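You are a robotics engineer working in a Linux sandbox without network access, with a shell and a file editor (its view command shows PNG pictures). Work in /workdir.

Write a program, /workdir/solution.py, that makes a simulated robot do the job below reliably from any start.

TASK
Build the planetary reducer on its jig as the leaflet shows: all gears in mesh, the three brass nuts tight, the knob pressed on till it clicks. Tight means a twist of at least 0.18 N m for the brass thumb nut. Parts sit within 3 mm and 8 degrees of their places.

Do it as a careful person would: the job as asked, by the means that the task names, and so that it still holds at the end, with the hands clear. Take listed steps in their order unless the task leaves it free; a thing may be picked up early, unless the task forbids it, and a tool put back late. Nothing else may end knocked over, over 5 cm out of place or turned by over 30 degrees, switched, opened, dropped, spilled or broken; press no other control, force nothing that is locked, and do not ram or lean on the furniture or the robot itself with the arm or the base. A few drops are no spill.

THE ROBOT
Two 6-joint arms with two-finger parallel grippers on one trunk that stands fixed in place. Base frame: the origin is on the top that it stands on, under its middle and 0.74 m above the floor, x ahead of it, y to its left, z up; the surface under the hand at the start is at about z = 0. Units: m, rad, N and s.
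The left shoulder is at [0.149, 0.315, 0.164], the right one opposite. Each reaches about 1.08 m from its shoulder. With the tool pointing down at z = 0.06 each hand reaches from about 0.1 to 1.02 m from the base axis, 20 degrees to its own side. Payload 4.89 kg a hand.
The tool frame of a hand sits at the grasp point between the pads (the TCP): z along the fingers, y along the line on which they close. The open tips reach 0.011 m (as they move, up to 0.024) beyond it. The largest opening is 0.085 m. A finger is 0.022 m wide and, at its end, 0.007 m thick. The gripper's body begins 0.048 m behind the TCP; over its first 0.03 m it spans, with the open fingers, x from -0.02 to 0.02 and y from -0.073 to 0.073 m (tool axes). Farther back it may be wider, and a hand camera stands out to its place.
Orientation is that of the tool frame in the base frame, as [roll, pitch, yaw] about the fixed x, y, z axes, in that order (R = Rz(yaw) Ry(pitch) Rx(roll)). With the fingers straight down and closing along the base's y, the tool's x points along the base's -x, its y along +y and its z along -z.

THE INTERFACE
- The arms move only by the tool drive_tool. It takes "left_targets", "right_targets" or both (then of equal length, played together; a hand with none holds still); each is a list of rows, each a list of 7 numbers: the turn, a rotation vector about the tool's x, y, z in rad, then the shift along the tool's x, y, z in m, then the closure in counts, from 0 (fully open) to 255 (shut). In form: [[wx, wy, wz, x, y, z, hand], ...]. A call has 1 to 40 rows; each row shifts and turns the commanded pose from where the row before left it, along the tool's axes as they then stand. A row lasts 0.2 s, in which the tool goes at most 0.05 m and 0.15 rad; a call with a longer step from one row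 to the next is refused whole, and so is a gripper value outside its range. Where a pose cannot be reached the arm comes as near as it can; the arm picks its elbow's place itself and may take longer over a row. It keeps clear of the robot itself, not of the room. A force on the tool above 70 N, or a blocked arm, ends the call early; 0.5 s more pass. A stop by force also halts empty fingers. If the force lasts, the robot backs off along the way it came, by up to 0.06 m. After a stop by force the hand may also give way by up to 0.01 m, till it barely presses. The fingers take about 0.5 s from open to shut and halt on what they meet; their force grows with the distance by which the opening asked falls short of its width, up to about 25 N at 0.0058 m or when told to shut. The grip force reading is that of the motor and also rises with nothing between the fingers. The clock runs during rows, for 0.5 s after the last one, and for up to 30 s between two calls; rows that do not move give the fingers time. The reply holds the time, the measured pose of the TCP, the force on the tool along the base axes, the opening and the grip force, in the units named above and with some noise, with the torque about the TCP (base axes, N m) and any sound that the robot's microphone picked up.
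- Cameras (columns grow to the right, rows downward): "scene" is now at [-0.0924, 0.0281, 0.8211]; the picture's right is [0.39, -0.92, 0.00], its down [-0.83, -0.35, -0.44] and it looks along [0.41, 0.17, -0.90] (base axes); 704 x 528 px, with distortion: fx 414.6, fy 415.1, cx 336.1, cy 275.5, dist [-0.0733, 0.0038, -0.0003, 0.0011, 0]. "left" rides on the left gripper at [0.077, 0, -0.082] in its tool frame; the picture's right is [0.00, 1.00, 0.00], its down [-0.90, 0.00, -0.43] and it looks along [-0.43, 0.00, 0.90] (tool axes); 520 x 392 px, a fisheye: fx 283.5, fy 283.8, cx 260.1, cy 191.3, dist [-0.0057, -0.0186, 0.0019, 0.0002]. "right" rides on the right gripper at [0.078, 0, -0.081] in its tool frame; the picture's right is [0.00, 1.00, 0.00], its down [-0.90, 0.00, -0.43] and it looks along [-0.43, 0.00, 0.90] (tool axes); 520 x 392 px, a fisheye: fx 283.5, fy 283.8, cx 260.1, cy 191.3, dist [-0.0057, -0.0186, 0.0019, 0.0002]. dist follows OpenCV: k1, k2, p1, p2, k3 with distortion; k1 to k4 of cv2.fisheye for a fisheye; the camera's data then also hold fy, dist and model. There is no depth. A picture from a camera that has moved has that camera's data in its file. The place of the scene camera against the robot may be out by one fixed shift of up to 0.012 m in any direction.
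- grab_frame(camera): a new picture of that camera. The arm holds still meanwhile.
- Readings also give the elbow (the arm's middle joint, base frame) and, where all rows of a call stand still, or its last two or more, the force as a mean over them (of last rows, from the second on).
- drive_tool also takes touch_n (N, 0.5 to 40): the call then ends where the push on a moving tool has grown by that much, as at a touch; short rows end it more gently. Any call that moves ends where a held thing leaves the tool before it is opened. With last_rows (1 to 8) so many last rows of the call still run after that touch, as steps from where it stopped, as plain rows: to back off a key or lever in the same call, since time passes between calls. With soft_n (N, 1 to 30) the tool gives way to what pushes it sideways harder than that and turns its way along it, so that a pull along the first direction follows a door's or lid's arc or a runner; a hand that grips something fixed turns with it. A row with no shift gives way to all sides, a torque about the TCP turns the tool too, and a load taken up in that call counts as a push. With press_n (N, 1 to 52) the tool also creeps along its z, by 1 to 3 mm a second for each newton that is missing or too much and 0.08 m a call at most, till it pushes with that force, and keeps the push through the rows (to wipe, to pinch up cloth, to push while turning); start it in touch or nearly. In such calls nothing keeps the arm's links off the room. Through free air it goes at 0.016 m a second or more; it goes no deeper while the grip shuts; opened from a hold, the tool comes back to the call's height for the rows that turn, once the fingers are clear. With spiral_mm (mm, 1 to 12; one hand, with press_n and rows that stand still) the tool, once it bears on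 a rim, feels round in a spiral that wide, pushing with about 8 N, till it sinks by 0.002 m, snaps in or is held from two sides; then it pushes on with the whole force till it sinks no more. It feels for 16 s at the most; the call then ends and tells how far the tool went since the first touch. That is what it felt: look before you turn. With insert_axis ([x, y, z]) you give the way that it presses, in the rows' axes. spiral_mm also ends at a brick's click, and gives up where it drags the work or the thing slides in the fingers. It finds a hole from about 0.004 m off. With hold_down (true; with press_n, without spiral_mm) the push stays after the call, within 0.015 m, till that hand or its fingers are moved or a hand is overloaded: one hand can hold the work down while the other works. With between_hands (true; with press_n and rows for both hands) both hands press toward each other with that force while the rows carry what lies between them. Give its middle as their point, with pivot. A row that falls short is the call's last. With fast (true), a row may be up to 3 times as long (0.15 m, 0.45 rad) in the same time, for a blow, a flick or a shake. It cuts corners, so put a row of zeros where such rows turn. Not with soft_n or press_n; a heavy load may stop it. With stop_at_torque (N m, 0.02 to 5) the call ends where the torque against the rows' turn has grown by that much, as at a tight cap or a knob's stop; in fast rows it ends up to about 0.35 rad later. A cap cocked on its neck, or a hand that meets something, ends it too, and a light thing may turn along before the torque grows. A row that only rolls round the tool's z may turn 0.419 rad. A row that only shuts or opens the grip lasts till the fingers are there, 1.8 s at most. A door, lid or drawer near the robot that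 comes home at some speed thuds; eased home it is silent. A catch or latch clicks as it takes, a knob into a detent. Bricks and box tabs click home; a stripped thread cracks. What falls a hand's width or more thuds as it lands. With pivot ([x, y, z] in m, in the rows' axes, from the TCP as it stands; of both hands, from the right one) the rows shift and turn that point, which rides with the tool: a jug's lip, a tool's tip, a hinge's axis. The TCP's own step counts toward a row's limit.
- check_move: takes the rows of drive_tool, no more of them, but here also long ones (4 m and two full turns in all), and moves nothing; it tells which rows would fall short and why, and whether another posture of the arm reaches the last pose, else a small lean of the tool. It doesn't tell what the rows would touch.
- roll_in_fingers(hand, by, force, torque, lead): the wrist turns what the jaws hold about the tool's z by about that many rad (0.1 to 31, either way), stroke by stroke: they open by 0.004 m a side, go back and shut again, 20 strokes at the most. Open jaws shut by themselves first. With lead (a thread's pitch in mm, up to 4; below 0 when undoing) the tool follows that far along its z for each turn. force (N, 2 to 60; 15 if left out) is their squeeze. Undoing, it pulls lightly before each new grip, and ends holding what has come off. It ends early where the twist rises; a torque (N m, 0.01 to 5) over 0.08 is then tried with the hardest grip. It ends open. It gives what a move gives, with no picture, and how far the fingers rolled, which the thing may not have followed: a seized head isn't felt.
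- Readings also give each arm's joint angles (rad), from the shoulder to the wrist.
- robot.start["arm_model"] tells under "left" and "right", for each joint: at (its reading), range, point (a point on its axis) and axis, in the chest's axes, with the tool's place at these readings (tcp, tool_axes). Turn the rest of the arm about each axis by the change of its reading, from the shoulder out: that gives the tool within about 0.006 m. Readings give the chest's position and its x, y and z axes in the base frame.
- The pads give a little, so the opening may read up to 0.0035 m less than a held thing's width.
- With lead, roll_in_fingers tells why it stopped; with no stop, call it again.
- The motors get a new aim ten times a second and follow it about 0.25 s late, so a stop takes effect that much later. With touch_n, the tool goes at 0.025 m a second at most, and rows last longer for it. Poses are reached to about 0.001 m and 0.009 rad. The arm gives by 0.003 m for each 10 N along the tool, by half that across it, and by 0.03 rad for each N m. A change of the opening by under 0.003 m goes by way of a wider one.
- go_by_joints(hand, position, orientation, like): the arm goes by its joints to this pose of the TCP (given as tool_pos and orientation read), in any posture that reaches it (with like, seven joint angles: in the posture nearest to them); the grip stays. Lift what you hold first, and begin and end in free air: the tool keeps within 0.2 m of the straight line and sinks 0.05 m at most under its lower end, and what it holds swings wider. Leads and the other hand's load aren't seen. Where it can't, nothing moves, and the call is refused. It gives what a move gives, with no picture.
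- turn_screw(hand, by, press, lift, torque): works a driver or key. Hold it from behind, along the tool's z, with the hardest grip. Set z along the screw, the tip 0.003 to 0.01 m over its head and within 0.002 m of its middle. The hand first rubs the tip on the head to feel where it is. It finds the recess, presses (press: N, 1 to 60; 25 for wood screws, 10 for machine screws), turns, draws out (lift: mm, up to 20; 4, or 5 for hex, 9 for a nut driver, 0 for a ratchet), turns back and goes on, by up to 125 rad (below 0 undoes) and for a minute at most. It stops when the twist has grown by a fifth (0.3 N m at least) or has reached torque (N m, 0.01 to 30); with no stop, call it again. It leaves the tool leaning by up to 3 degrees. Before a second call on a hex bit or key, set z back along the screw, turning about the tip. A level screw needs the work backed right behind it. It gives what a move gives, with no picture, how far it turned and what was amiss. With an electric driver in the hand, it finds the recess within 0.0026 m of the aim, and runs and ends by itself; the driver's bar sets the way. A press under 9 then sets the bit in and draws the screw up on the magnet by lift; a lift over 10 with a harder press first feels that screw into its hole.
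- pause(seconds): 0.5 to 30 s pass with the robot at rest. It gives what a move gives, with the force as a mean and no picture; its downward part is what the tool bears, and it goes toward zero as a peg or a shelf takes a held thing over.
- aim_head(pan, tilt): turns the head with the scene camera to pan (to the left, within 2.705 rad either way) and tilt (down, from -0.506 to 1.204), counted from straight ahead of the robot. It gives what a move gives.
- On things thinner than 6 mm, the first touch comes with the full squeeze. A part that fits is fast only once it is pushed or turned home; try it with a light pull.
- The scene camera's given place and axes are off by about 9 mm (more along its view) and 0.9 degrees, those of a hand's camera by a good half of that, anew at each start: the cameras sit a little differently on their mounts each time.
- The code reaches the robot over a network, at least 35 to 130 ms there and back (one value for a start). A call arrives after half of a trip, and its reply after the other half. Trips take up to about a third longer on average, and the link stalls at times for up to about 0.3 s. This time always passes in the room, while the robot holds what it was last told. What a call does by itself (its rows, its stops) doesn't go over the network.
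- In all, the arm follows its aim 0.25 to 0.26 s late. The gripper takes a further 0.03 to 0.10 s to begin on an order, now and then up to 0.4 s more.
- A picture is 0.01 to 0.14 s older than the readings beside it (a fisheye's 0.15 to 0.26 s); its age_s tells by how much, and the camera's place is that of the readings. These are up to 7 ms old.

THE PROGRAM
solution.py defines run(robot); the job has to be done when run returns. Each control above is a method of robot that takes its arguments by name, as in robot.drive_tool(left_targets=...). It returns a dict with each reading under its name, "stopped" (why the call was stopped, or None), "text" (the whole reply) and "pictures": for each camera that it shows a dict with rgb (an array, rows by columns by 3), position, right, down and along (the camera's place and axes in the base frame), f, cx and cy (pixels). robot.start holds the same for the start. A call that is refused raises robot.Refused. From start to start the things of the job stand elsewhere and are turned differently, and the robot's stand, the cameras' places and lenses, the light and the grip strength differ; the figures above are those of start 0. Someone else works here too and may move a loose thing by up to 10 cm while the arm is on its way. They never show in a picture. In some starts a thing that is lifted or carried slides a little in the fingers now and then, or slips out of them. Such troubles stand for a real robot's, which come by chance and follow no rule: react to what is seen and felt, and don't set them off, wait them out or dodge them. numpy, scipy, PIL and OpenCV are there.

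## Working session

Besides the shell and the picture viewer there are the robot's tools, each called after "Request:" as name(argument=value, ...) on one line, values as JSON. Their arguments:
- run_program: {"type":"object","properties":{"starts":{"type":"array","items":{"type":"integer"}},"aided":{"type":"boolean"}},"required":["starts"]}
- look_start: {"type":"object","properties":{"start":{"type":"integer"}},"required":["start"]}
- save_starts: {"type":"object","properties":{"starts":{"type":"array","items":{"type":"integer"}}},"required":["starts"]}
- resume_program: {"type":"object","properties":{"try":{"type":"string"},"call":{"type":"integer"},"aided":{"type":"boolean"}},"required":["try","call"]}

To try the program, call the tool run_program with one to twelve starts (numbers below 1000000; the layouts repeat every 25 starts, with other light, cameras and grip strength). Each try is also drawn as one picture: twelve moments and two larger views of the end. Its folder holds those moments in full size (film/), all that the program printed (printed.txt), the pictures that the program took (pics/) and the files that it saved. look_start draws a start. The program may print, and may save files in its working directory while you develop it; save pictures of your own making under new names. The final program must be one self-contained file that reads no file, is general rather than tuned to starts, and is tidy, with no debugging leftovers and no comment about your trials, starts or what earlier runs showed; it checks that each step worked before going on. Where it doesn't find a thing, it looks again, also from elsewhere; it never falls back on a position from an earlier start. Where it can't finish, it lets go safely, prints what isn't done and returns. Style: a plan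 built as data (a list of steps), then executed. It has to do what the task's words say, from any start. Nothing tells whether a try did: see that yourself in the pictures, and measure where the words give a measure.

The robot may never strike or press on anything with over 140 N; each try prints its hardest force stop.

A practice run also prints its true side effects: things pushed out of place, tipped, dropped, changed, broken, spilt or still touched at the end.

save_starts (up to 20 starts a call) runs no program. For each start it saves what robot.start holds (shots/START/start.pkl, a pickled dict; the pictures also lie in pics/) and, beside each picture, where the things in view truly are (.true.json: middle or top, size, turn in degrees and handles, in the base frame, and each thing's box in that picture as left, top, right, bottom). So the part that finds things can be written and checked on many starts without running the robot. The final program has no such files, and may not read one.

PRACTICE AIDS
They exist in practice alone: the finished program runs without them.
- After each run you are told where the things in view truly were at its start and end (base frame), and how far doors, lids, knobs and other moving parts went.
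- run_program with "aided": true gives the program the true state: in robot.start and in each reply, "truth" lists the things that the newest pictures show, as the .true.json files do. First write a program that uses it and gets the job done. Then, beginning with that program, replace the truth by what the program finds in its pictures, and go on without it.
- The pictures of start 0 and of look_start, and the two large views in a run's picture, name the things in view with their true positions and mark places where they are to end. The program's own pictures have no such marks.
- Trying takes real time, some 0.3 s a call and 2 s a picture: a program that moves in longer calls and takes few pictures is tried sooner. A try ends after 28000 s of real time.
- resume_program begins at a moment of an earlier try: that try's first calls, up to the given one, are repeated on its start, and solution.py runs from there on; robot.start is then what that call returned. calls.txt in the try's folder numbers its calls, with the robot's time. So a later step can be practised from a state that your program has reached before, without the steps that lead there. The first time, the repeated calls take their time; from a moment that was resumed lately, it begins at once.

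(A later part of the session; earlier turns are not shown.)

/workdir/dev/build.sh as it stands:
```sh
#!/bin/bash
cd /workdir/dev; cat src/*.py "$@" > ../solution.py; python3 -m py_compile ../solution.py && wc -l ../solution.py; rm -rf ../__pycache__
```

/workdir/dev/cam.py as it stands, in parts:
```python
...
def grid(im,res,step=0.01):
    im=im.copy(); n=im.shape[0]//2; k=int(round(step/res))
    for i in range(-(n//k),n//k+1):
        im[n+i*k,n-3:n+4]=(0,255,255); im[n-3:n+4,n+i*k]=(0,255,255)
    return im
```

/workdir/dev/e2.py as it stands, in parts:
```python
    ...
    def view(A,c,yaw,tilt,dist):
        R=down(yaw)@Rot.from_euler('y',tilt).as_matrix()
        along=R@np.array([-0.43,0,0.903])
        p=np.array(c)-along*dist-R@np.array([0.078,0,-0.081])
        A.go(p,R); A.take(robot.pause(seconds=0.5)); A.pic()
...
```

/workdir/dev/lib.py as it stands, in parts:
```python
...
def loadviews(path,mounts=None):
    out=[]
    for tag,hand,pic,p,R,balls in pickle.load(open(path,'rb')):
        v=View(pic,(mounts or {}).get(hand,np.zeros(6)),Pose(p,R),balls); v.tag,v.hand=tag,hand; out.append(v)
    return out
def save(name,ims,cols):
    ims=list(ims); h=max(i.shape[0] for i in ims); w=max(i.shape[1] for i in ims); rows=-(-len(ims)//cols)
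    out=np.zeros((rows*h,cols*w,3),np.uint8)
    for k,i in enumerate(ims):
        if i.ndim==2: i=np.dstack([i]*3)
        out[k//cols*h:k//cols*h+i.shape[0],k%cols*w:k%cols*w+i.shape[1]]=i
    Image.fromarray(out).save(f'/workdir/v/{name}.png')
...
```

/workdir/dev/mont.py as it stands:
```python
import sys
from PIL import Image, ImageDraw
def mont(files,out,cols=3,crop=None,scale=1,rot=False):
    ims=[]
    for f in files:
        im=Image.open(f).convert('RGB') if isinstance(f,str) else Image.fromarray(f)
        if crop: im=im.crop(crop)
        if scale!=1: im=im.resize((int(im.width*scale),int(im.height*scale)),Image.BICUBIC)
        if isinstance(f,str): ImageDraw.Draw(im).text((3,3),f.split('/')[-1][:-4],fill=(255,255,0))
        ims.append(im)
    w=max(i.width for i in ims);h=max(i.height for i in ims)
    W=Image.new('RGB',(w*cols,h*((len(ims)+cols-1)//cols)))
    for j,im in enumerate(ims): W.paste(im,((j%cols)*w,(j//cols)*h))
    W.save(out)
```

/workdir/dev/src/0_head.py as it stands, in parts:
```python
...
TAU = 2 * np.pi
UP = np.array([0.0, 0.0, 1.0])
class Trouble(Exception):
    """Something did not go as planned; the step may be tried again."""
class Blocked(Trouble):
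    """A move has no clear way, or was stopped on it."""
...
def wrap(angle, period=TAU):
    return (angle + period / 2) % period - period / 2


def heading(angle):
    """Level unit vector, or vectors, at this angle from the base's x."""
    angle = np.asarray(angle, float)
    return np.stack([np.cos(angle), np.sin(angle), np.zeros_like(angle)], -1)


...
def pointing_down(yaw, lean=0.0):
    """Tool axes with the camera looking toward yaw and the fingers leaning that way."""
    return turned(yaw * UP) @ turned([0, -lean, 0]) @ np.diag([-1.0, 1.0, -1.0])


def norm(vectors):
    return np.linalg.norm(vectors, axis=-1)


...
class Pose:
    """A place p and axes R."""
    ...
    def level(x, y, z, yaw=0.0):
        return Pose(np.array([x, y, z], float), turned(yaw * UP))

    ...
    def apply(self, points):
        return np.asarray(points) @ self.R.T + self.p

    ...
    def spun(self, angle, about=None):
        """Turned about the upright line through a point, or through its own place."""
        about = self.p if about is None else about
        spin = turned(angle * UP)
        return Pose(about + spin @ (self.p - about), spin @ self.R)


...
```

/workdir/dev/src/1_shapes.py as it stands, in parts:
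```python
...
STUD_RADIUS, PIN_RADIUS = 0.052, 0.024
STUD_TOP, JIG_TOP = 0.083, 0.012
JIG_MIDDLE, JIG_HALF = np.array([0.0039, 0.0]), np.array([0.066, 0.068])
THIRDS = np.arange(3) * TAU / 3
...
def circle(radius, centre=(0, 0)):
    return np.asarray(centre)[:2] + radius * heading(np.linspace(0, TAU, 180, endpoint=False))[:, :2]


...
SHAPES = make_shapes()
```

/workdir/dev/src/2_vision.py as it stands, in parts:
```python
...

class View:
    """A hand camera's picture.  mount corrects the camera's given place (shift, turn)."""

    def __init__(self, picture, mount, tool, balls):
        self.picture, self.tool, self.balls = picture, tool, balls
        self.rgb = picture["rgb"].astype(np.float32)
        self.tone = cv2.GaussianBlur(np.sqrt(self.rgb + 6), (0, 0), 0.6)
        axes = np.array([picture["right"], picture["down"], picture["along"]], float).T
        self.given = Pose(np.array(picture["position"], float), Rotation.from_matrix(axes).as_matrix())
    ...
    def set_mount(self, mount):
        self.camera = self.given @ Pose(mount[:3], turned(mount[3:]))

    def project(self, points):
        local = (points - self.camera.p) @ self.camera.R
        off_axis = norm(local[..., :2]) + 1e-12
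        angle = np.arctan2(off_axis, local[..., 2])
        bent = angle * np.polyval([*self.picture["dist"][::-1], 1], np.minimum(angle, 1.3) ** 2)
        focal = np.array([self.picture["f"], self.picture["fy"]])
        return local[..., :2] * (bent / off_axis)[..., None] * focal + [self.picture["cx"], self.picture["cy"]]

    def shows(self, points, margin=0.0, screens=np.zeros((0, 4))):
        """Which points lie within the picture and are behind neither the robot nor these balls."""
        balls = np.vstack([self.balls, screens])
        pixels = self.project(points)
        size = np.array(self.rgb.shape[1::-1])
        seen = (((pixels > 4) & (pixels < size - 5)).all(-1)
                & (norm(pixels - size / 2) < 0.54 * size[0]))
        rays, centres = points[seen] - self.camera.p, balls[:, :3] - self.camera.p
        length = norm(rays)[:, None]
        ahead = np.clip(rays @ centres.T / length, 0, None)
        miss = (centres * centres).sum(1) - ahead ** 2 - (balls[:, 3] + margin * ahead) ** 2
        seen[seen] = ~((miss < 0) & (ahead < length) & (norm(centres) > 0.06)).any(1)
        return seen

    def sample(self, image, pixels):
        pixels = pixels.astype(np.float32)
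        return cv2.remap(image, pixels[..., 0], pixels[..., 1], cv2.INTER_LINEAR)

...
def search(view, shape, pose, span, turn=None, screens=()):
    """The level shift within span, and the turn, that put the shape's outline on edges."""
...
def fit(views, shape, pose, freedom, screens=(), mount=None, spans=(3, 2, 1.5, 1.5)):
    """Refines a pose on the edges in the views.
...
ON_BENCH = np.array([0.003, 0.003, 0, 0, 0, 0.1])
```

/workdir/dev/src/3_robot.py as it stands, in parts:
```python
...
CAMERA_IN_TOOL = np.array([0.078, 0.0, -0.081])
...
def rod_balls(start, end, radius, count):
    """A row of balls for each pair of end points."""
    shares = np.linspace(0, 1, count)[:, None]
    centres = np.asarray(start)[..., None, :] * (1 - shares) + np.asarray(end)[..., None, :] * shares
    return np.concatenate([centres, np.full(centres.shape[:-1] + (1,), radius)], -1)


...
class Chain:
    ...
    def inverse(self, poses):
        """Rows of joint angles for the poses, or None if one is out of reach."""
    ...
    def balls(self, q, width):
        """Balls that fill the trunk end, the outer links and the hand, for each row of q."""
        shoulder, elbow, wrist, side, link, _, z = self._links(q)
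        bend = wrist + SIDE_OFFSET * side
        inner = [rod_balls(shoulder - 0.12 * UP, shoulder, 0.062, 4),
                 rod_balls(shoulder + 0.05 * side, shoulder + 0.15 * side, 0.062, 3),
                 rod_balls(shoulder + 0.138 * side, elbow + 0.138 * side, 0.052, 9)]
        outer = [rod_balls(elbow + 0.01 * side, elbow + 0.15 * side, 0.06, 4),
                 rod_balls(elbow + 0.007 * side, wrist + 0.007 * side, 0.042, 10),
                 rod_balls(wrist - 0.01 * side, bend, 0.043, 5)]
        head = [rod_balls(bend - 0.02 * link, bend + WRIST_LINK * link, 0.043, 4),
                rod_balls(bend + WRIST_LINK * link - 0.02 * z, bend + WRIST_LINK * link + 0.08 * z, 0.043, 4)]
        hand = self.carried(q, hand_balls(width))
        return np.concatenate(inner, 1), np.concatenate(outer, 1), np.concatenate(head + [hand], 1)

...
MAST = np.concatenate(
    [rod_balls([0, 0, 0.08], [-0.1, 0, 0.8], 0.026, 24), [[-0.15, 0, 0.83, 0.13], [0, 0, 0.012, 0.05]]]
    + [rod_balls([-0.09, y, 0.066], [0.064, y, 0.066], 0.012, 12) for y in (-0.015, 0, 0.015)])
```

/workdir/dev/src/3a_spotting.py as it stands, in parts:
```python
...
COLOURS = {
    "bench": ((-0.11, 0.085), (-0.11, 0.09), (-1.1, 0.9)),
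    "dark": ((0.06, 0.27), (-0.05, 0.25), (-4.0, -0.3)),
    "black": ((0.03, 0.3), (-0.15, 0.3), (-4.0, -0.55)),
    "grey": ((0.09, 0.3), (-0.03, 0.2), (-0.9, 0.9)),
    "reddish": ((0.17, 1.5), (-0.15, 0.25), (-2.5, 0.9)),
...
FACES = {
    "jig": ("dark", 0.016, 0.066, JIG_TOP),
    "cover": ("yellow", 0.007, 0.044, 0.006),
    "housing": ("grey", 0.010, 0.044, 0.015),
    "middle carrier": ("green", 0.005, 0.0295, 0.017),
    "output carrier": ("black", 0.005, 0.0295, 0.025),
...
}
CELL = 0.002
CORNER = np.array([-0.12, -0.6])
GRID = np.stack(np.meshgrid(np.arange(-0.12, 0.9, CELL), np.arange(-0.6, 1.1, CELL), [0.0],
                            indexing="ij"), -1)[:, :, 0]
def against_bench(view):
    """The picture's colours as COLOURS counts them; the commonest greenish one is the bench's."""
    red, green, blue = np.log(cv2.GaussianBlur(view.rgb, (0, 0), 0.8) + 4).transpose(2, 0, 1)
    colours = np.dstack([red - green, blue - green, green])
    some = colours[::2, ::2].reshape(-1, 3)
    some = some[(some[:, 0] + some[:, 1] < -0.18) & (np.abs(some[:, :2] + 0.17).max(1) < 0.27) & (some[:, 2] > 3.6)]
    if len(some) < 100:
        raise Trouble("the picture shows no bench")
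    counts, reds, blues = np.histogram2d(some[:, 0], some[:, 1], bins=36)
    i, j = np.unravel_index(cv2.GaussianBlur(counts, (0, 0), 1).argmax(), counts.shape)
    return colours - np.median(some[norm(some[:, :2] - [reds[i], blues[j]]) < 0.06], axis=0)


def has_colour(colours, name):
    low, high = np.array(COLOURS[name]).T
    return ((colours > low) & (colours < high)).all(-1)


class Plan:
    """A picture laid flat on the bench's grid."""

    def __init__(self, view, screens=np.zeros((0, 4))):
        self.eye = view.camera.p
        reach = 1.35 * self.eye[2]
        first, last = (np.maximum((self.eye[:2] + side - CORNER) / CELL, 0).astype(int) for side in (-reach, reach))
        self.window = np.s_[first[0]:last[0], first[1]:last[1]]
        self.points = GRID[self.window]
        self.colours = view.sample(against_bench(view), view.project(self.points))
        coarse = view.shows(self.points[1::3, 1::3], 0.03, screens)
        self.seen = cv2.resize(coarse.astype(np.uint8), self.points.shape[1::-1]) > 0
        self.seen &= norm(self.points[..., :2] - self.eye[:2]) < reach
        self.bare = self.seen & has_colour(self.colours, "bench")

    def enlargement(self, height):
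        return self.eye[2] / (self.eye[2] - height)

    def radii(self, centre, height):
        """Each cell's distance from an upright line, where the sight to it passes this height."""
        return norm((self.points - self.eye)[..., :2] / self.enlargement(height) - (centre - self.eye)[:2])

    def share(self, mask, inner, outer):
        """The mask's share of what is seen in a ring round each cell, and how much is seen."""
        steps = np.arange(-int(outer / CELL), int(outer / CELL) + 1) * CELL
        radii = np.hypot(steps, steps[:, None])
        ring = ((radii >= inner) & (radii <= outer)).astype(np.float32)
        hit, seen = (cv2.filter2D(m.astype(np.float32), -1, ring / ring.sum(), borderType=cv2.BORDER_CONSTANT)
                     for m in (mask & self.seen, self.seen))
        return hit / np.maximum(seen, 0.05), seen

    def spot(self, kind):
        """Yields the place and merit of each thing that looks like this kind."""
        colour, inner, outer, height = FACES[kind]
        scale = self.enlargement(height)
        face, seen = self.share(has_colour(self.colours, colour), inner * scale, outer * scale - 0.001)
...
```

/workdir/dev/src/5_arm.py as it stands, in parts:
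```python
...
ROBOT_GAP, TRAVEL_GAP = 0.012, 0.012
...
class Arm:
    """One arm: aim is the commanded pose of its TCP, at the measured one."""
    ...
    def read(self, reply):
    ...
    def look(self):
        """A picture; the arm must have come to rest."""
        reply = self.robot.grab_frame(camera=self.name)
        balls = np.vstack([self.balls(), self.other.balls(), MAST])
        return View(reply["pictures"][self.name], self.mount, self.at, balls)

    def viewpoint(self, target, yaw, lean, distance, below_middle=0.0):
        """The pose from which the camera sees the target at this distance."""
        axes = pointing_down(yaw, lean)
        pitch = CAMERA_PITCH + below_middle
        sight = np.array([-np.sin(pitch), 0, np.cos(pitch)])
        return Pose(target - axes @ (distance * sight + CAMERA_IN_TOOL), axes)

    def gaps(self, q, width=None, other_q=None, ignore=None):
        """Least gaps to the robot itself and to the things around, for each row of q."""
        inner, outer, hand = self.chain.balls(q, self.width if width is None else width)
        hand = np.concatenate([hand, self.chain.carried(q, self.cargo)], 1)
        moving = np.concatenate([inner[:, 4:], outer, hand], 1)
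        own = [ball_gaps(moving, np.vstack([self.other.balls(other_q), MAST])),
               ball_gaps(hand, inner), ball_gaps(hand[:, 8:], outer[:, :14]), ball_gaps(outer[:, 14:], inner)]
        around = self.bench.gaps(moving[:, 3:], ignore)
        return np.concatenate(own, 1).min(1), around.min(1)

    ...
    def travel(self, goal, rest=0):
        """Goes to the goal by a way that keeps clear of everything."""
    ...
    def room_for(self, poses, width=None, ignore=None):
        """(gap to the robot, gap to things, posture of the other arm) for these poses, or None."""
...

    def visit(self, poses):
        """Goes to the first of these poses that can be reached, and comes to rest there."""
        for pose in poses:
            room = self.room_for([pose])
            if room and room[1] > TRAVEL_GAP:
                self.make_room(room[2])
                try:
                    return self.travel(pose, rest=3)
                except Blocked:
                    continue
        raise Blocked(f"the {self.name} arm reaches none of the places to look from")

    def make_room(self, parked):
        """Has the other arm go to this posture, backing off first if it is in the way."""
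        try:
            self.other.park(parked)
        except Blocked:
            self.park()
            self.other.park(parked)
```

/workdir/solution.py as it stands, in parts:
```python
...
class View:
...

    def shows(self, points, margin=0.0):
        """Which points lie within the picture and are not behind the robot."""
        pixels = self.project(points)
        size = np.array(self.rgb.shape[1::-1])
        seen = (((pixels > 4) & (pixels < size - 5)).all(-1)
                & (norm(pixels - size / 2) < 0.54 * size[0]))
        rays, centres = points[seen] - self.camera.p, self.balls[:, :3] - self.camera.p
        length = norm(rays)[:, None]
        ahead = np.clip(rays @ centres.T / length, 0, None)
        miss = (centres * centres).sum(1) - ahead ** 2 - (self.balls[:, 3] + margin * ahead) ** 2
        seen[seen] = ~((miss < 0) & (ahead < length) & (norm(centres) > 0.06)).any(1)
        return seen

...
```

```bash
cd /workdir/dev && python3 - <<'EOF'
s=open('src/3a_spotting.py').read()
a=s.index("def has_colour")
s=s[:a]+'''def has_colour(colours, name):
    return cv2.inRange(colours, *zip(*COLOURS[name])) > 0


class Plan:
    """A picture laid flat on the bench's grid."""

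    def __init__(self, view, screens=np.zeros((0, 4))):
        self.eye = view.camera.p
        reach = 1.2 * self.eye[2]
        first, last = (np.maximum((self.eye[:2] + side - CORNER) / CELL, 0).astype(int) for side in (-reach, reach))
        self.window = np.s_[first[0]:last[0], first[1]:last[1]]
        self.points = GRID[self.window]
        self.colours = view.sample(against_bench(view), view.project(self.points))
        coarse = view.shows(self.points[1::3, 1::3], 0.02, screens)
        self.seen = cv2.resize(coarse.astype(np.uint8), self.points.shape[1::-1]) > 0
        self.seen &= norm(self.points[..., :2] - self.eye[:2]) < reach
        self.bare = self.seen & has_colour(self.colours, "bench")

    def outline(self, centre, radius, height, bottom=0.0):
        """The cells that an upright cylinder hides."""
        mask = np.zeros(self.seen.shape, np.uint8)
        for z in np.linspace(bottom, height, 4):
            scale = self.eye[2] / (self.eye[2] - z)
            cell = (self.eye + scale * (centre - self.eye) - self.points[0, 0]) / CELL
            cv2.circle(mask, (int(16 * cell[1]), int(16 * cell[0])), int(16 * scale * radius / CELL), 1, -1, shift=4)
        return mask > 0

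    def share(self, mask, inner, outer):
        """The mask's share of a ring round each cell."""
        steps = np.arange(-int(outer / CELL), int(outer / CELL) + 1) * CELL
        radii = np.hypot(steps, steps[:, None])
        ring = ((radii >= inner) & (radii <= outer)).astype(np.float32)
        return cv2.filter2D(mask.astype(np.float32), -1, ring / ring.sum(), borderType=cv2.BORDER_CONSTANT)

    def spot(self, kind):
        """Yields the place and merit of what has this kind's face and bare bench around it."""
        colour, inner, outer, height = FACES[kind]
        scale = self.eye[2] / (self.eye[2] - height)
        coloured = has_colour(self.colours, colour) & self.seen
        face = self.share(coloured, inner * scale, outer * scale - 0.001)
        match = face - 0.6 * self.share(coloured, outer * scale + 0.001, outer * scale + 0.008)
        if kind == "ring":
            match -= 0.6 * self.share(~self.bare, 0, inner * scale - 0.008)
        while match.max() > 0.42:
            cell = np.unravel_index(match.argmax(), match.shape)
            place = (self.eye + (self.points[cell] - self.eye) / scale) * [1, 1, 0]
            match[self.outline(place, 1.7 * outer, height, height)] = 0
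            body = self.outline(place, SHAPES[kind].radius + 0.002, height)
            rim = self.outline(place, SHAPES[kind].radius + 0.012, height) & ~body
            if self.seen[rim].mean() > 0.45:
                merit = min(face[cell] + 0.1, 1) * self.bare[rim & self.seen].mean()
                yield place, float(merit)
                if merit > SURE:
                    self.seen &= ~self.outline(place, outer + 0.002, height)
'''
s=s.replace("CELL = 0.002\n","SURE = 0.75\nCELL = 0.002\n").replace("some[norm(some[:, :2] - [reds[i], blues[j]]) < 0.06], axis=0)","some[norm(some[:, :2] - [reds[i], blues[j]]) < 0.06], axis=0)")
open('src/3a_spotting.py','w').write(s)
s=open('src/3_robot.py').read()
s=s.replace("inner = [rod_balls(shoulder - 0.12 * UP, shoulder, 0.062, 4),","inner = [rod_balls(shoulder - 0.16 * UP, shoulder - 0.15 * UP, 0.076, 1),\n                 rod_balls(shoulder - 0.11 * UP, shoulder, 0.062, 4),")
open('src/3_robot.py','w').write(s)
s=open('src/5_arm.py').read()
s=s.replace("inner[:, 4:]","inner[:, 5:]")
open('src/5_arm.py','w').write(s)
EOF
cat > /tmp/t.py <<'EOF'
import sys; sys.path.insert(0,'/workdir/dev')
from lib import *
t=time.time()
feet=np.array([[0.06,0.42,0.004,0.076],[0.06,-0.42,0.004,0.076]])
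for k in range(12):
    vs=loadviews(f'/workdir/runs/008_start{k}/views.pkl'); found=[]
    for i,v in enumerate(vs):
        p=Plan(v,feet)
        for kind in FACES:
            for place,m in p.spot(kind):
                for f in found:
                    if f[0]==kind and norm(f[1]-place)<0.04-0.008*(kind!='jig'): f[2].append(m); break
                else: found.append([kind,place,[m]])
    want=dict(ring=2,planet=6,nut=4); s=''
    for kind in FACES:
        ms=sorted([max(f[2]) for f in found if f[0]==kind])[::-1]+[0,0,0]; n=want.get(kind,1)
        s+=f' {kind[:3]} {ms[n-1]*100:.0f}/{ms[n]*100:.0f}'
    print(k,s)
print((time.time()-t)/144)
EOF
python3 /tmp/t.py
```

```text
0  jig 91/49 cov 100/0 hou 100/73 mid 100/0 out 90/83 rin 100/0 pla 95/0 bea 100/77 nut 100/61 kno 100/91
1  jig 92/56 cov 99/0 hou 100/76 mid 97/0 out 83/65 rin 100/0 pla 87/2 bea 99/64 nut 99/70 kno 100/91
2  jig 90/53 cov 100/0 hou 100/68 mid 97/0 out 100/66 rin 94/0 pla 92/2 bea 100/100 nut 100/66 kno 100/95
3  jig 99/55 cov 100/0 hou 100/79 mid 96/0 out 99/72 rin 98/0 pla 95/6 bea 100/68 nut 79/67 kno 100/88
4  jig 86/53 cov 100/0 hou 100/72 mid 100/0 out 84/67 rin 100/0 pla 94/1 bea 100/65 nut 97/57 kno 100/81
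5  jig 94/55 cov 100/0 hou 94/84 mid 100/0 out 99/63 rin 0/0 pla 98/2 bea 100/68 nut 96/78 kno 100/84
6  jig 82/0 cov 100/0 hou 92/64 mid 88/0 out 100/73 rin 100/0 pla 97/1 bea 100/57 nut 98/62 kno 100/83
7  jig 91/89 cov 100/0 hou 100/72 mid 100/0 out 99/67 rin 100/0 pla 100/1 bea 100/66 nut 99/65 kno 100/100
8  jig 94/74 cov 100/0 hou 99/65 mid 100/0 out 97/65 rin 100/0 pla 95/3 bea 100/65 nut 96/63 kno 100/83
9  jig 91/46 cov 99/0 hou 100/74 mid 100/0 out 63/61 rin 100/0 pla 92/1 bea 100/68 nut 97/70 kno 100/85
10  jig 88/0 cov 100/0 hou 100/81 mid 100/0 out 62/60 rin 100/0 pla 95/3 bea 100/61 nut 99/82 kno 100/89
11  jig 88/61 cov 100/0 hou 98/59 mid 100/0 out 94/63 rin 100/0 pla 97/1 bea 100/65 nut 96/64 kno 100/82
0.3158280269967185
```

```bash
cd /workdir/dev && cat > src/4_bench.py <<'EOF'


# ---------------------------------------------------------------- the bench

@dataclass(eq=False)
class Part:
    """A loose part as last seen on the bench; known once its outline was fitted from close by."""
    kind: str
    pose: Pose
    merit: float = 1.0
    known: bool = False

    @property
    def middle(self):
        return self.pose.apply(SHAPES[self.kind].height / 2 * UP)

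    @property
    def face(self):
        return FACES["nut" if self.kind == "sun" else self.kind]

    def columns(self):
        """Upright cylinders (x, y, radius, top) that hold it."""
        shape = SHAPES[self.kind]
        if self.pose.tilt > 0.1:
            return [(*self.middle[:2], shape.radius + 0.004, self.middle[2] + shape.radius)]
        if shape.radius < STUD_RADIUS or not self.known:
            return [(*self.pose.p[:2], shape.radius, shape.height)]
        ears = self.pose.apply(STUD_RADIUS * heading(THIRDS))
        return [(*self.pose.p[:2], 0.044, shape.height)] + [(*ear[:2], 0.009, shape.height) for ear in ears]


class Bench:
    """What is known of the bench: where it is bare, its walls, the jig and the loose parts."""
    LOW_THING, TALL_THING, LEAFLET_SLOPE, OWN_ROOM = 0.05, 0.26, 1.7, 0.33

    def __init__(self, walls):
        self.walls = walls
        self.jig = None
        self.stack_top = JIG_TOP
        self.forget()

    def forget(self):
        self.bare = np.zeros(GRID.shape[:2], bool)
        self.parts = []
        self.update()

    def sure_parts(self):
        return [part for part in self.parts if part.merit > SURE]

    def jig_gap(self, points):
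        """Level distance from the jig's plate; below 0 over it."""
        beyond = np.abs(self.jig.inverse().apply(points)[..., :2] - JIG_MIDDLE) - JIG_HALF
        return norm(np.maximum(beyond, 0)) + np.minimum(beyond.max(-1), 0)

    def take_in(self, view):
        """Adds what a picture shows and drops the parts that it shows to be gone."""
        plan = Plan(view)
        if self.jig is not None:
            plan.seen &= ~plan.outline(self.jig.p, 0.064, self.stack_top)
            for z in (0, JIG_TOP):
                plan.seen &= self.jig_gap(plan.points + (plan.eye - plan.points) * z / plan.eye[2]) > 0.002
        self.bare[plan.window] |= cv2.erode(plan.bare.astype(np.uint8), np.ones((2, 2))) > 0
        for part in list(self.parts):
            colour, _, outer, height = part.face
            cells = plan.outline(part.middle, outer, height, height)
            if cells.any() and plan.seen[cells].mean() > 0.8 and has_colour(plan.colours, colour)[cells].mean() < 0.2:
                self.parts.remove(part)
        for kind in list(FACES)[self.jig is not None:]:
            for place, merit in plan.spot(kind):
                if merit > DOUBTFUL:
                    self.note(Part(kind, Pose.level(*place), merit))
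        self.update()

    def note(self, new):
        """Lists a sighting, unless a likelier or larger part stands in its place."""
        def rank(part):
            return part.merit > SURE, part.face[2], part.merit

        rivals = [part for part in self.parts
                  if norm((part.middle - new.middle)[:2]) < 0.9 * max(part.face[2], new.face[2]) + 0.008]
        if not any(rank(part) > rank(new) or part.known for part in rivals):
            self.parts = [part for part in self.parts if part not in rivals] + [new]

    def signed_distance(self, taken):
        inside, outside = (cv2.distanceTransform(m.astype(np.uint8), cv2.DIST_L2, 5) for m in (taken, ~taken))
        return np.clip((outside - inside) * CELL, -1, 1)

    def update(self):
        """Whatever is neither bare bench nor a known thing counts as an obstacle."""
        for axis in (0, 1):
            wide = np.flatnonzero(self.bare.sum(1 - axis) * CELL > 0.08)
            if len(wide):
                self.walls[axis] = max(self.walls[axis], CORNER[axis] + wide[-1] * CELL - 0.02)
        unknown = (~self.bare).astype(np.uint8)
        for part in self.sure_parts():
            shape = SHAPES[part.kind]
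            row, column = np.round((part.middle[:2] - CORNER) / CELL).astype(int).tolist()
            cv2.circle(unknown, (column, row), int((shape.radius + 0.004 + 0.2 * shape.height) / CELL), 0, -1)
        if self.jig is not None:
            unknown[self.jig_gap(GRID) < 0.008] = 0
        self.unknown = cv2.morphologyEx(unknown, cv2.MORPH_OPEN, np.ones((5, 5))) > 0
        broad = cv2.morphologyEx(unknown, cv2.MORPH_OPEN, np.ones((55, 55)))
        broad[GRID[..., 0] < self.OWN_ROOM] = 0
        self.low, self.tall = self.signed_distance(self.unknown), self.signed_distance(broad > 0)

    def gaps(self, balls, ignore=None):
        """Each ball's gap to the nearest thing.  Broad obstacles may lean back like the leaflet."""
        centres, z = balls[..., :3], balls[..., 2]
        cells = np.clip(np.round((centres[..., :2] - CORNER) / CELL).astype(int), 0, np.array(self.bare.shape) - 1)
        low, tall = (field[cells[..., 0], cells[..., 1]] for field in (self.low, self.tall))
        gaps = [(self.walls - centres[..., :2]).min(-1), np.maximum(low, z - self.LOW_THING),
                np.maximum((z + self.LEAFLET_SLOPE * tall) / np.hypot(1, self.LEAFLET_SLOPE), z - self.TALL_THING)]
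        columns = [column for part in self.sure_parts() if part is not ignore for column in part.columns()]
        if self.jig is not None:
            gaps.append(np.maximum(self.jig_gap(centres), z - JIG_TOP))
            columns += [(*stud[:2], 0.003, STUD_TOP) for stud in self.jig.apply(STUD_RADIUS * heading(THIRDS))]
            columns.append((*self.jig.p[:2], 0.06, self.stack_top))
        for x, y, radius, top in columns:
            aside, above = np.hypot(centres[..., 0] - x, centres[..., 1] - y) - radius, z - top
            gaps.append(np.where((aside > 0) & (above > 0), np.hypot(aside, above), np.maximum(aside, above)))
        return np.min(gaps, axis=0) - balls[..., 3]
EOF
python3 - <<'EOF'
s=open('src/3a_spotting.py').read()
s=s.replace("SURE = 0.75","SURE, DOUBTFUL = 0.8, 0.5").replace("def __init__(self, view, screens=np.zeros((0, 4))):","def __init__(self, view):").replace("0.02, screens)","0.02)")
open('src/3a_spotting.py','w').write(s)
s=open('src/2_vision.py').read()
s=s.replace('''    def shows(self, points, margin=0.0, screens=np.zeros((0, 4))):
        """Which points lie within the picture and are behind neither the robot nor these balls."""
        balls = np.vstack([self.balls, screens])
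''','''    def shows(self, points, margin=0.0):
        """Which points lie within the picture and are not behind the robot."""
''')
a=s.index("        rays, centres = points[seen]"); b=s.index("        return seen\n",a)
s=s[:a]+"        seen[seen] = in_sight(self.camera.p, points[seen], self.balls, margin)\n"+s[b:]
s=s.replace('''class View:''','''def in_sight(eye, points, balls, margin=0.0):
    """Which points no ball hides from the eye; margin widens the balls by that angle."""
    rays, centres = points - eye, balls[:, :3] - eye
    length = norm(rays)[:, None]
    ahead = np.clip(rays @ centres.T / length, 0, None)
    miss = (centres * centres).sum(1) - ahead ** 2 - (balls[:, 3] + margin * ahead) ** 2
    return ~((miss < 0) & (ahead < length) & (norm(centres) > 0.06)).any(1)


class View:''')
open('src/2_vision.py','w').write(s)
EOF
cat >> lib.py <<'EOF'
def drawmap(bench,k=1):
    im=np.where(bench.unknown[...,None],np.where(bench.tall[...,None]<0,[120,40,40],[60,60,60]),[200,220,200]).astype(np.uint8); im=np.ascontiguousarray(im[::-1,::-1]); H,W=im.shape[:2]
    if bench.jig is not None: im[(bench.jig_gap(GRID)<0)[::-1,::-1]]=(0,0,120)
    for p in bench.parts:
        r,c=((p.middle[:2]-CORNER)/CELL); c,r=int(W-1-c),int(H-1-r); col=(0,120,0) if p.merit>SURE else (255,0,255)
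        cv2.circle(im,(c,r),int(p.face[2]/CELL),col,1); 
        if p.merit>SURE: cv2.putText(im,p.kind[:3],(c-10,r+4),0,0.4,(200,0,0),1)
    return im[60:,60:]
EOF
cat > /tmp/t.py <<'EOF'
import sys; sys.path.insert(0,'/workdir/dev')
from lib import *
feet=np.array([[0.06,0.42,0.004,0.076],[0.06,-0.42,0.004,0.076]]); ims=[]
for k in range(12):
    vs=loadviews(f'/workdir/runs/008_start{k}/views.pkl'); b=Bench(np.array([.55,.62]))
    for v in vs[:9]: v.balls=np.vstack([v.balls,feet]); b.take_in(v)
    want=dict(ring=2,planet=6,nut=4); n={kind:sum(p.kind==kind for p in b.sure_parts()) for kind in FACES}
    print(k,{a:c for a,c in n.items() if c!=want.get(a,1)},len(b.parts)-len(b.sure_parts()),np.round(b.walls,2)); ims.append(drawmap(b))
save('a',[ims[i] for i in (0,2,5,10)],2)
EOF
python3 /tmp/t.py
```

```text
0 {'output carrier': 2, 'bearing': 2, 'knob': 4} 30 [0.71 0.78]
1 {} 29 [0.72 0.78]
2 {'knob': 3} 34 [0.73 0.68]
3 {'nut': 3} 38 [0.71 0.91]
4 {'knob': 2} 37 [0.72 0.77]
5 {'housing': 2, 'ring': 1, 'knob': 2} 37 [0.71 0.97]
6 {'knob': 2} 26 [0.73 0.87]
7 {'knob': 3} 37 [0.71 0.67]
8 {'knob': 3} 36 [0.71 0.87]
9 {'output carrier': 0} 34 [0.72 0.77]
10 {'housing': 2, 'output carrier': 0, 'nut': 5, 'knob': 2} 28 [0.72 0.86]
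11 {'knob': 2} 29 [0.71 0.86]
```

View /workdir/v/a.png

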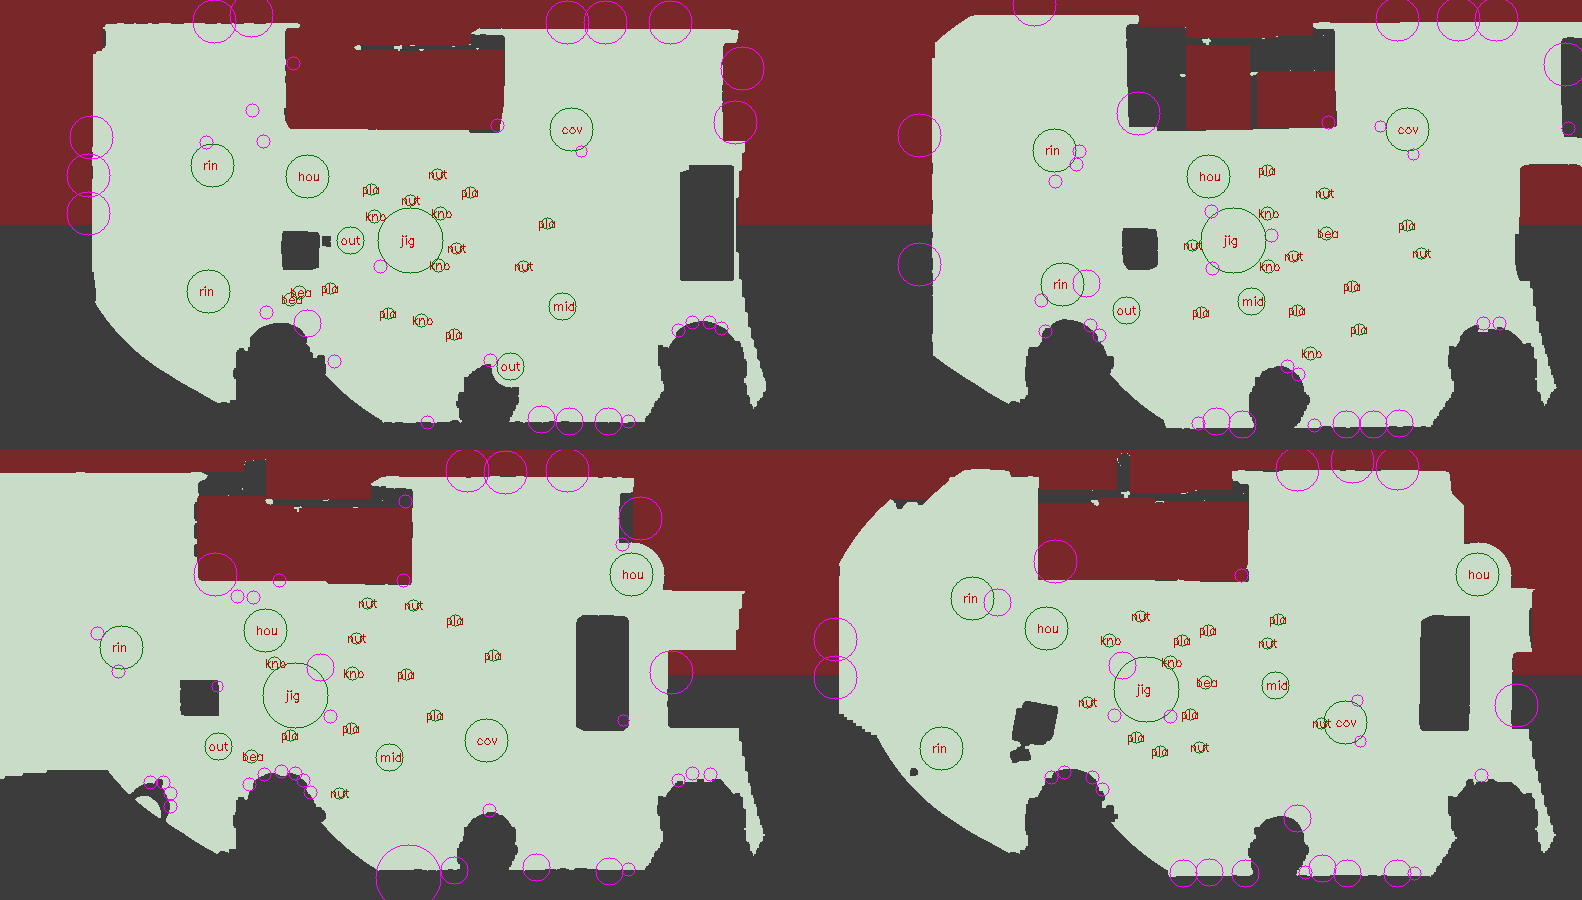

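```bash
cd /workdir/dev && python3 - <<'EOF'
s=open('src/3a_spotting.py').read()
a=s.index("    def spot(self, kind)")
s=s[:a]+'''    def place_of(self, point, height):
        """Where a thing stands whose face at this height hides this point of the bench."""
        return (point + (self.eye - point) * height / self.eye[2]) * [1, 1, 0]

    def spot(self, kind):
        """Yields the place and merit of what has this kind's face and bare bench around it."""
        colour, inner, outer, height = FACES[kind]
        scale = self.eye[2] / (self.eye[2] - height)
        coloured = has_colour(self.colours, colour) & self.seen
        face = self.share(coloured, inner * scale, outer * scale - 0.001)
        match = face - 0.6 * self.share(coloured, outer * scale + 0.001, outer * scale + 0.008)
        if kind == "ring":
            match -= 0.6 * self.share(~self.bare, 0, inner * scale - 0.008)
        while match.max() > 0.42:
            cell = np.unravel_index(match.argmax(), match.shape)
            place = self.place_of(self.points[cell], height)
            match[self.outline(place, 1.7 * outer, height, height)] = 0
            body = self.outline(place, SHAPES[kind].radius + 0.002, height)
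            rim = self.outline(place, SHAPES[kind].radius + 0.012, height) & ~body
            if self.seen[rim].mean() > 0.5:
                rim &= self.seen
                merit = min(face[cell] + 0.1, 1) * (0.2 + 0.8 * self.bare[rim].mean() - 1.2 * coloured[rim].mean())
                if merit > SURE:
                    self.seen &= ~self.outline(place, outer + 0.002, height)
                    yield place, float(merit)

    def patches(self, kind):
        """Yields the place and merit of each patch that might be this kind, hemmed in or toppled."""
        colour, inner, outer, height = FACES[kind]
        coloured = (has_colour(self.colours, colour) & self.seen).astype(np.uint8)
        coloured = cv2.morphologyEx(coloured, cv2.MORPH_OPEN, np.ones((3, 3)))
        _, labels, sizes, middles = cv2.connectedComponentsWithStats(coloured)
        fill = sizes[:, cv2.CC_STAT_AREA] * CELL ** 2 / (np.pi * (outer ** 2 - inner ** 2))
        for label in np.flatnonzero((fill > 0.3) & (fill < 2.6)):
            near, far = (cv2.dilate((labels == label).astype(np.uint8), np.ones((n, n))) for n in (5, 11))
            around = self.bare[far > near].mean()
            if around > 0.4:
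                column, row = np.round(middles[label]).astype(int)
                yield self.place_of(self.points[row, column], height), float(SURE * around * min(fill[label] * 2, 1))
'''
s=s.replace("SURE, DOUBTFUL = 0.8, 0.5","SURE = 0.76")
open('src/3a_spotting.py','w').write(s)
s=open('src/4_bench.py').read()
s=s.replace('''        for kind in list(FACES)[self.jig is not None:]:
            for place, merit in plan.spot(kind):
                if merit > DOUBTFUL:
                    self.note(Part(kind, Pose.level(*place), merit))
''','''        for finder in (plan.spot, plan.patches):
            for kind in list(FACES)[self.jig is not None:]:
                for place, merit in finder(kind):
                    self.note(Part(kind, Pose.level(*place), merit))
''')
s=s.replace('''        if not any(rank(part) > rank(new) or part.known for part in rivals):
''','''        if new.merit <= SURE:
            rivals = [part for part in rivals if part.merit > SURE or part.kind == new.kind]
        if not any(rank(part) > rank(new) or part.known for part in rivals):
''')
s=s.replace("        unknown = (~self.bare).astype(np.uint8)\n","        unknown = cv2.morphologyEx((~self.bare).astype(np.uint8), cv2.MORPH_CLOSE, np.ones((3, 3)))\n")
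s=s.replace("broad = cv2.morphologyEx(unknown, cv2.MORPH_OPEN, np.ones((55, 55)))","broad = cv2.morphologyEx(unknown, cv2.MORPH_CLOSE, np.ones((9, 9)))\n        broad = cv2.morphologyEx(broad, cv2.MORPH_OPEN, np.ones((55, 55)))")
open('src/4_bench.py','w').write(s)
s=open('src/3_robot.py').read()
s=s.replace("[[-0.15, 0, 0.83, 0.13], [0, 0, 0.012, 0.05]]]","[[-0.15, 0, 0.83, 0.13], [0, 0, 0.03, 0.04]],\n     np.column_stack([0.035 * heading(np.arange(12) * TAU / 12) + 0.012 * UP, np.full(12, 0.017)])]")
open('src/3_robot.py','w').write(s)
EOF
cat > /tmp/t.py <<'EOF'
import sys; sys.path.insert(0,'/workdir/dev')
from lib import *
feet=np.array([[0.06,0.42,0.004,0.076],[0.06,-0.42,0.004,0.076]]); ims=[]
for k in range(12):
    vs=loadviews(f'/workdir/runs/008_start{k}/views.pkl'); b=Bench(np.array([.55,.62]))
    for v in vs[:9]: v.balls=np.vstack([v.balls,feet,MAST]); b.take_in(v)
    js=[p for p in b.sure_parts() if p.kind=='jig']; J=max(js,key=lambda p:p.merit)
    v=min([v for v in vs if v.shows(J.pose.p[None],0.15)[0]],key=lambda v:norm(v.camera.p-J.pose.p)); S=SHAPES['jig']
    fs=[fit([v],S,search(v,S,J.pose.spun(a),0.008,TAU/8),ON_BENCH) for a in np.arange(4)*TAU/4]; f=max(fs,key=lambda f:f.support)
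    b.jig=f.pose; b.forget()
    for v in vs[:9]: b.take_in(v)
    want=dict(ring=2,planet=6,nut=4,jig=0); n={kind:sum(p.kind==kind for p in b.sure_parts()) for kind in FACES}
    print(k,len(js),'%.2f'%J.merit,np.round([f.support for f in fs],2),np.round(f.pose.p[:2],3),round(np.degrees(f.pose.yaw),1),{a:c for a,c in n.items() if c!=want.get(a,1)},len(b.parts)-len(b.sure_parts())); ims.append(drawmap(b))
    for kind in FACES:
        if n[kind]<want.get(kind,1): print('     ',kind,[(*np.round(p.pose.p[:2],2).tolist(),round(p.merit,2)) for p in b.parts if p.kind==kind and p.merit<=SURE])
save('a',[ims[i] for i in (0,2,5,10)],2)
EOF
python3 /tmp/t.py
```

```text
0 1 0.89 [0.73 0.61 0.31 0.59] [0.298 0.177] 0.9 {'output carrier': 0, 'bearing': 2} 44
      output carrier [(0.23, 0.17, 0.4), (0.29, 0.29, 0.59), (0.13, 0.41, 0.4), (0.13, -0.43, 0.39), (0.7, -0.44, 0.29), (0.08, 0.28, 0.31), (-0.06, 0.16, 0.34), (0.13, 0.38, 0.33), (0.16, 0.44, 0.23)]
1 1 0.90 [0.57 0.46 0.33 0.49] [0.301 0.17 ] 2.7 {} 42
2 1 0.90 [0.5  0.5  0.5  0.56] [0.304 0.093] -99.7 {} 36
3 1 0.99 [0.7  0.6  0.32 0.6 ] [0.302 0.326] -0.4 {} 26
4 1 0.83 [0.58 0.49 0.42 0.47] [0.291 0.182] -0.1 {} 29
5 1 0.92 [0.93 0.69 0.5  0.69] [0.291 0.378] 0.6 {'ring': 1} 37
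      ring [(0.12, 0.47, 0.36), (0.32, 0.99, 0.36), (0.37, 0.4, 0.24), (0.72, 0.64, 0.23), (0.12, 0.4, 0.4), (0.4, 0.79, 0.35), (0.1, 0.66, 0.6), (0.12, -0.44, 0.36), (0.71, -0.16, 0.34), (0.71, 0.07, 0.35), (0.49, 0.49, 0.42)]
6 1 0.81 [0.8  0.54 0.32 0.55] [0.304 0.287] -0.2 {} 31
7 1 0.92 [0.79 0.63 0.52 0.66] [0.286 0.082] -1.2 {} 30
8 1 0.94 [0.82 0.52 0.39 0.51] [0.292 0.282] -0.6 {} 28
9 1 0.91 [0.71 0.62 0.14 0.63] [0.298 0.175] -1.2 {'output carrier': 0} 34
      output carrier [(0.72, -0.41, 0.34), (0.13, 0.41, 0.37), (0.25, 0.37, 0.57), (0.7, 0.51, 0.34), (0.13, -0.44, 0.34), (-0.07, 0.12, 0.33), (-0.07, 0.16, 0.4)]
10 1 0.88 [0.78 0.47 0.34 0.46] [0.297 0.279] -0.7 {'output carrier': 0} 28
      output carrier [(0.13, 0.4, 0.39), (0.18, 0.5, 0.62), (0.23, 0.65, 0.44), (0.13, -0.41, 0.42), (-0.07, 0.17, 0.38), (0.46, 0.57, 0.45)]
11 1 0.78 [0.72 0.45 0.32 0.46] [0.298 0.277] -0.1 {} 28
```

```bash
cd /workdir/dev && python3 - <<'EOF'
s=open('src/5_arm.py').read()
a=s.index("    def visit(self, poses)"); b=s.index("    def make_room")
s=s[:a]+'''    def look_from(self, pose, sights=np.zeros((0, 3))):
        """A picture from this pose, or None if it cannot be reached or the robot hides the sights."""
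        room = self.room_for([pose])
        if not room or room[1] < TRAVEL_GAP:
            return None
        body = np.vstack([self.balls(self.chain.inverse([pose])), self.other.balls(room[2]), MAST])
        if np.sum(~in_sight(pose.apply(CAMERA_IN_TOOL), sights, body, 0.02)) > 0.2 * len(sights):
            return None
        try:
            self.make_room(room[2])
            self.travel(pose, rest=3)
        except Blocked:
            return None
        return self.look()

'''+s[b:]
open('src/5_arm.py','w').write(s)
EOF
cat > src/6_scout.py <<'EOF'


# ---------------------------------------------------------------- finding things

SURVEY = [("left", 0.38, 0.42, 1.57, 0.0), ("left", 0.38, 0.50, 1.57, 0.3), ("left", 0.28, 0.52, 2.2, 0.3),
          ("right", 0.33, -0.33, 1.57, 0.0), ("right", 0.33, -0.13, 1.57, 0.0), ("right", 0.33, 0.07, 1.57, 0.0),
          ("right", 0.33, 0.27, 1.57, 0.0), ("right", 0.24, 0.10, 2.7, 0.1)]
SURVEY_HEIGHT = 0.3


class Scout:
    """Looks over the bench with both hand cameras."""

    def __init__(self, robot):
        self.left, self.right = Arm(robot, "left"), Arm(robot, "right")
        self.left.other, self.right.other = self.right, self.left
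        body = np.vstack([self.left.balls(), self.right.balls()])
        free = (body[:, :2] + body[:, 3:]).max(0) + 0.015
        self.bench = Bench(np.maximum(free, self.left.chain.base[:2] + [0.5, 0.2]))
        self.left.bench = self.right.bench = self.bench

    def look_at(self, target, radius, distance, arms=None, yaw=None, ignore=None):
        """A picture of the target and the arm that took it, from near yaw if that is given."""
        sights = target + radius * heading(np.arange(8) * TAU / 8)
        options = []
        for rank, arm in enumerate(arms or (self.right, self.left)):
            for way in np.arange(16) * TAU / 16:
                turn = abs(wrap(way - (arm.aim.yaw + np.pi if yaw is None else yaw)))
                for lean, extra in ((0.0, 0.0), (0.0, 0.05), (0.3, 0.0), (0.3, 0.06), (0.55, 0.06)):
                    pose = arm.viewpoint(target, way, lean, distance + extra, -0.12)
                    ray = rod_balls(target + 0.02 * UP, pose.apply(CAMERA_IN_TOOL), min(radius, 0.015), 12)
                    hidden = max(0.0, -self.bench.gaps(ray, ignore).min())
                    cost = rank + (0.1 if yaw is None else 1) * turn + 3 * lean + 10 * extra + 80 * hidden
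                    options.append((cost, arm, pose))
        for _, arm, pose in sorted(options, key=lambda option: option[0]):
            view = arm.look_from(pose, sights)
            if view:
                return arm, view
        raise Blocked(f"no camera can be brought over {np.round(target[:2], 2)}")

    def survey(self):
        """Maps the bench from above, finds the jig and calibrates both cameras on it."""
        shots = []
        for name, x, y, yaw, lean in SURVEY:
            arm = getattr(self, name)
            view = arm.look_from(Pose(np.array([x, y, SURVEY_HEIGHT]), pointing_down(yaw, lean)))
            if view:
                self.bench.take_in(view)
                shots.append((arm, view))
        for jig in sorted((part for part in self.bench.parts if part.kind == "jig"), key=lambda part: -part.merit):
            try:
                shots += self.calibrate(self.right, jig.pose.p, (0.0, 1.6, 3.1, -1.6))
                break
            except Trouble:
                continue
        else:
            raise Trouble("the jig was not found")
        self.bench.parts = [part for part in self.bench.parts if part is not jig]
        shots += self.calibrate(self.left, self.bench.jig.p, (-1.6, 0.0, 1.6))
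        self.bench.forget()
        for arm, view in shots:
            view.set_mount(arm.mount)
            self.bench.take_in(view)

    def calibrate(self, arm, place, yaws):
        """Finds how the camera sits on its mount from pictures of the jig, and the jig too at first."""
        shape, known = SHAPES["jig"], self.bench.jig
        views = [self.look_at(place + 0.03 * UP, 0.07, 0.23, [arm], yaw)[1] for yaw in yaws]
        turns = [known.yaw] if known else Plan(views[0]).squareness(place) + np.arange(4) * TAU / 4
        loose = np.array([0.004, 0.004, 0.005, 0.01, 0.01, 0.03])
        trials = [[fit([view], shape, search(view, shape, Pose.level(*place, turn), 0.02, 0.025), loose,
                       spans=(5, 3, 2)) for view in views] for turn in turns]
        fits = max(trials, key=lambda fits: sum(f.support for f in fits))
        marks = np.vstack([0.09 * heading(THIRDS + 1), STUD_RADIUS * heading(THIRDS) + STUD_TOP * UP])
        seen = [view.project(f.pose.apply(marks)) for view, f in zip(views, fits)]

        def jig_pose(values):
            return known or Pose.level(values[6], values[7], 0, values[8])

        def misses(values):
            for view in views:
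                view.set_mount(values[:6])
            gaps = [(view.project(jig_pose(values).apply(marks)) - pixels).ravel() for view, pixels in zip(views, seen)]
            return np.concatenate(gaps + [values[:6] / 0.01])

        values = least_squares(misses, [0] * 6 + [*place[:2], fits[0].pose.yaw], loss="soft_l1", x_scale=0.01).x
        arm.mount = values[:6].copy()
        result = fit(views, shape, jig_pose(values), ON_BENCH * (known is None), mount=arm.mount)
        print("calib", arm.name, np.round(arm.mount * 1000, 1), np.round(result.pose.p, 4), round(result.pose.yaw, 4), round(result.support, 2), [round(sum(f.support for f in t), 2) for t in trials])  # DEV
        if result.support < 0.45:
            arm.mount = np.zeros(6)
            raise Trouble(f"the {arm.name} camera could not be calibrated on the jig")
        self.bench.jig = result.pose
        return [(arm, view) for view in views]
EOF
python3 - <<'EOF'
s=open('/workdir/dev/src/3a_spotting.py').read()
s=s.replace('''    def place_of(self''','''    def squareness(self, place):
        """How a dark square plate at this place is turned, within a quarter turn."""
        dark = cv2.GaussianBlur(has_colour(self.colours, "dark").astype(np.float32), (0, 0), 2)
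        along_x, along_y = np.gradient(dark)
        slopes = (along_x + 1j * along_y)[self.outline(place, 0.09, JIG_TOP) & self.seen]
        return np.angle(np.sum(slopes ** 4)) / 4

    def place_of(self''')
open('/workdir/dev/src/3a_spotting.py','w').write(s)
EOF
cat > t_close.py <<'EOF'


import pickle,time
def run(robot):
    S=Scout(robot); S.survey(); views=[]
    print([(p.kind,*np.round(p.pose.p[:2],3).tolist()) for p in S.bench.sure_parts()])
    n={}
    for p in sorted(S.bench.sure_parts(),key=lambda p:p.pose.p[1]):
        n[p.kind]=n.get(p.kind,0)+1
        if p.kind=='planet' and n[p.kind]>1: continue
        r=SHAPES[p.kind].radius; got=0
        for yaw,lean,d in ((0.3,0,0.16),(2.0,0,0.16),(-1.6,0.3,0.17),(3.0,0.3,0.18),(1.0,0.65,0.2),(-1.0,0.65,0.2)):
            for A in (S.right,S.left):
                v=A.look_from(A.viewpoint(p.middle,yaw,lean,d+0.3*r,-0.05),p.middle[None])
                if v:
                    views.append((p.kind,p.pose.p,A.name,A.mount,v.picture,v.tool.p,v.tool.R,v.balls)); break
    pickle.dump(views,open('close.pkl','wb')); print(len(views))
EOF
./build.sh t_close.py
```

```text
1066 ../solution.py
```

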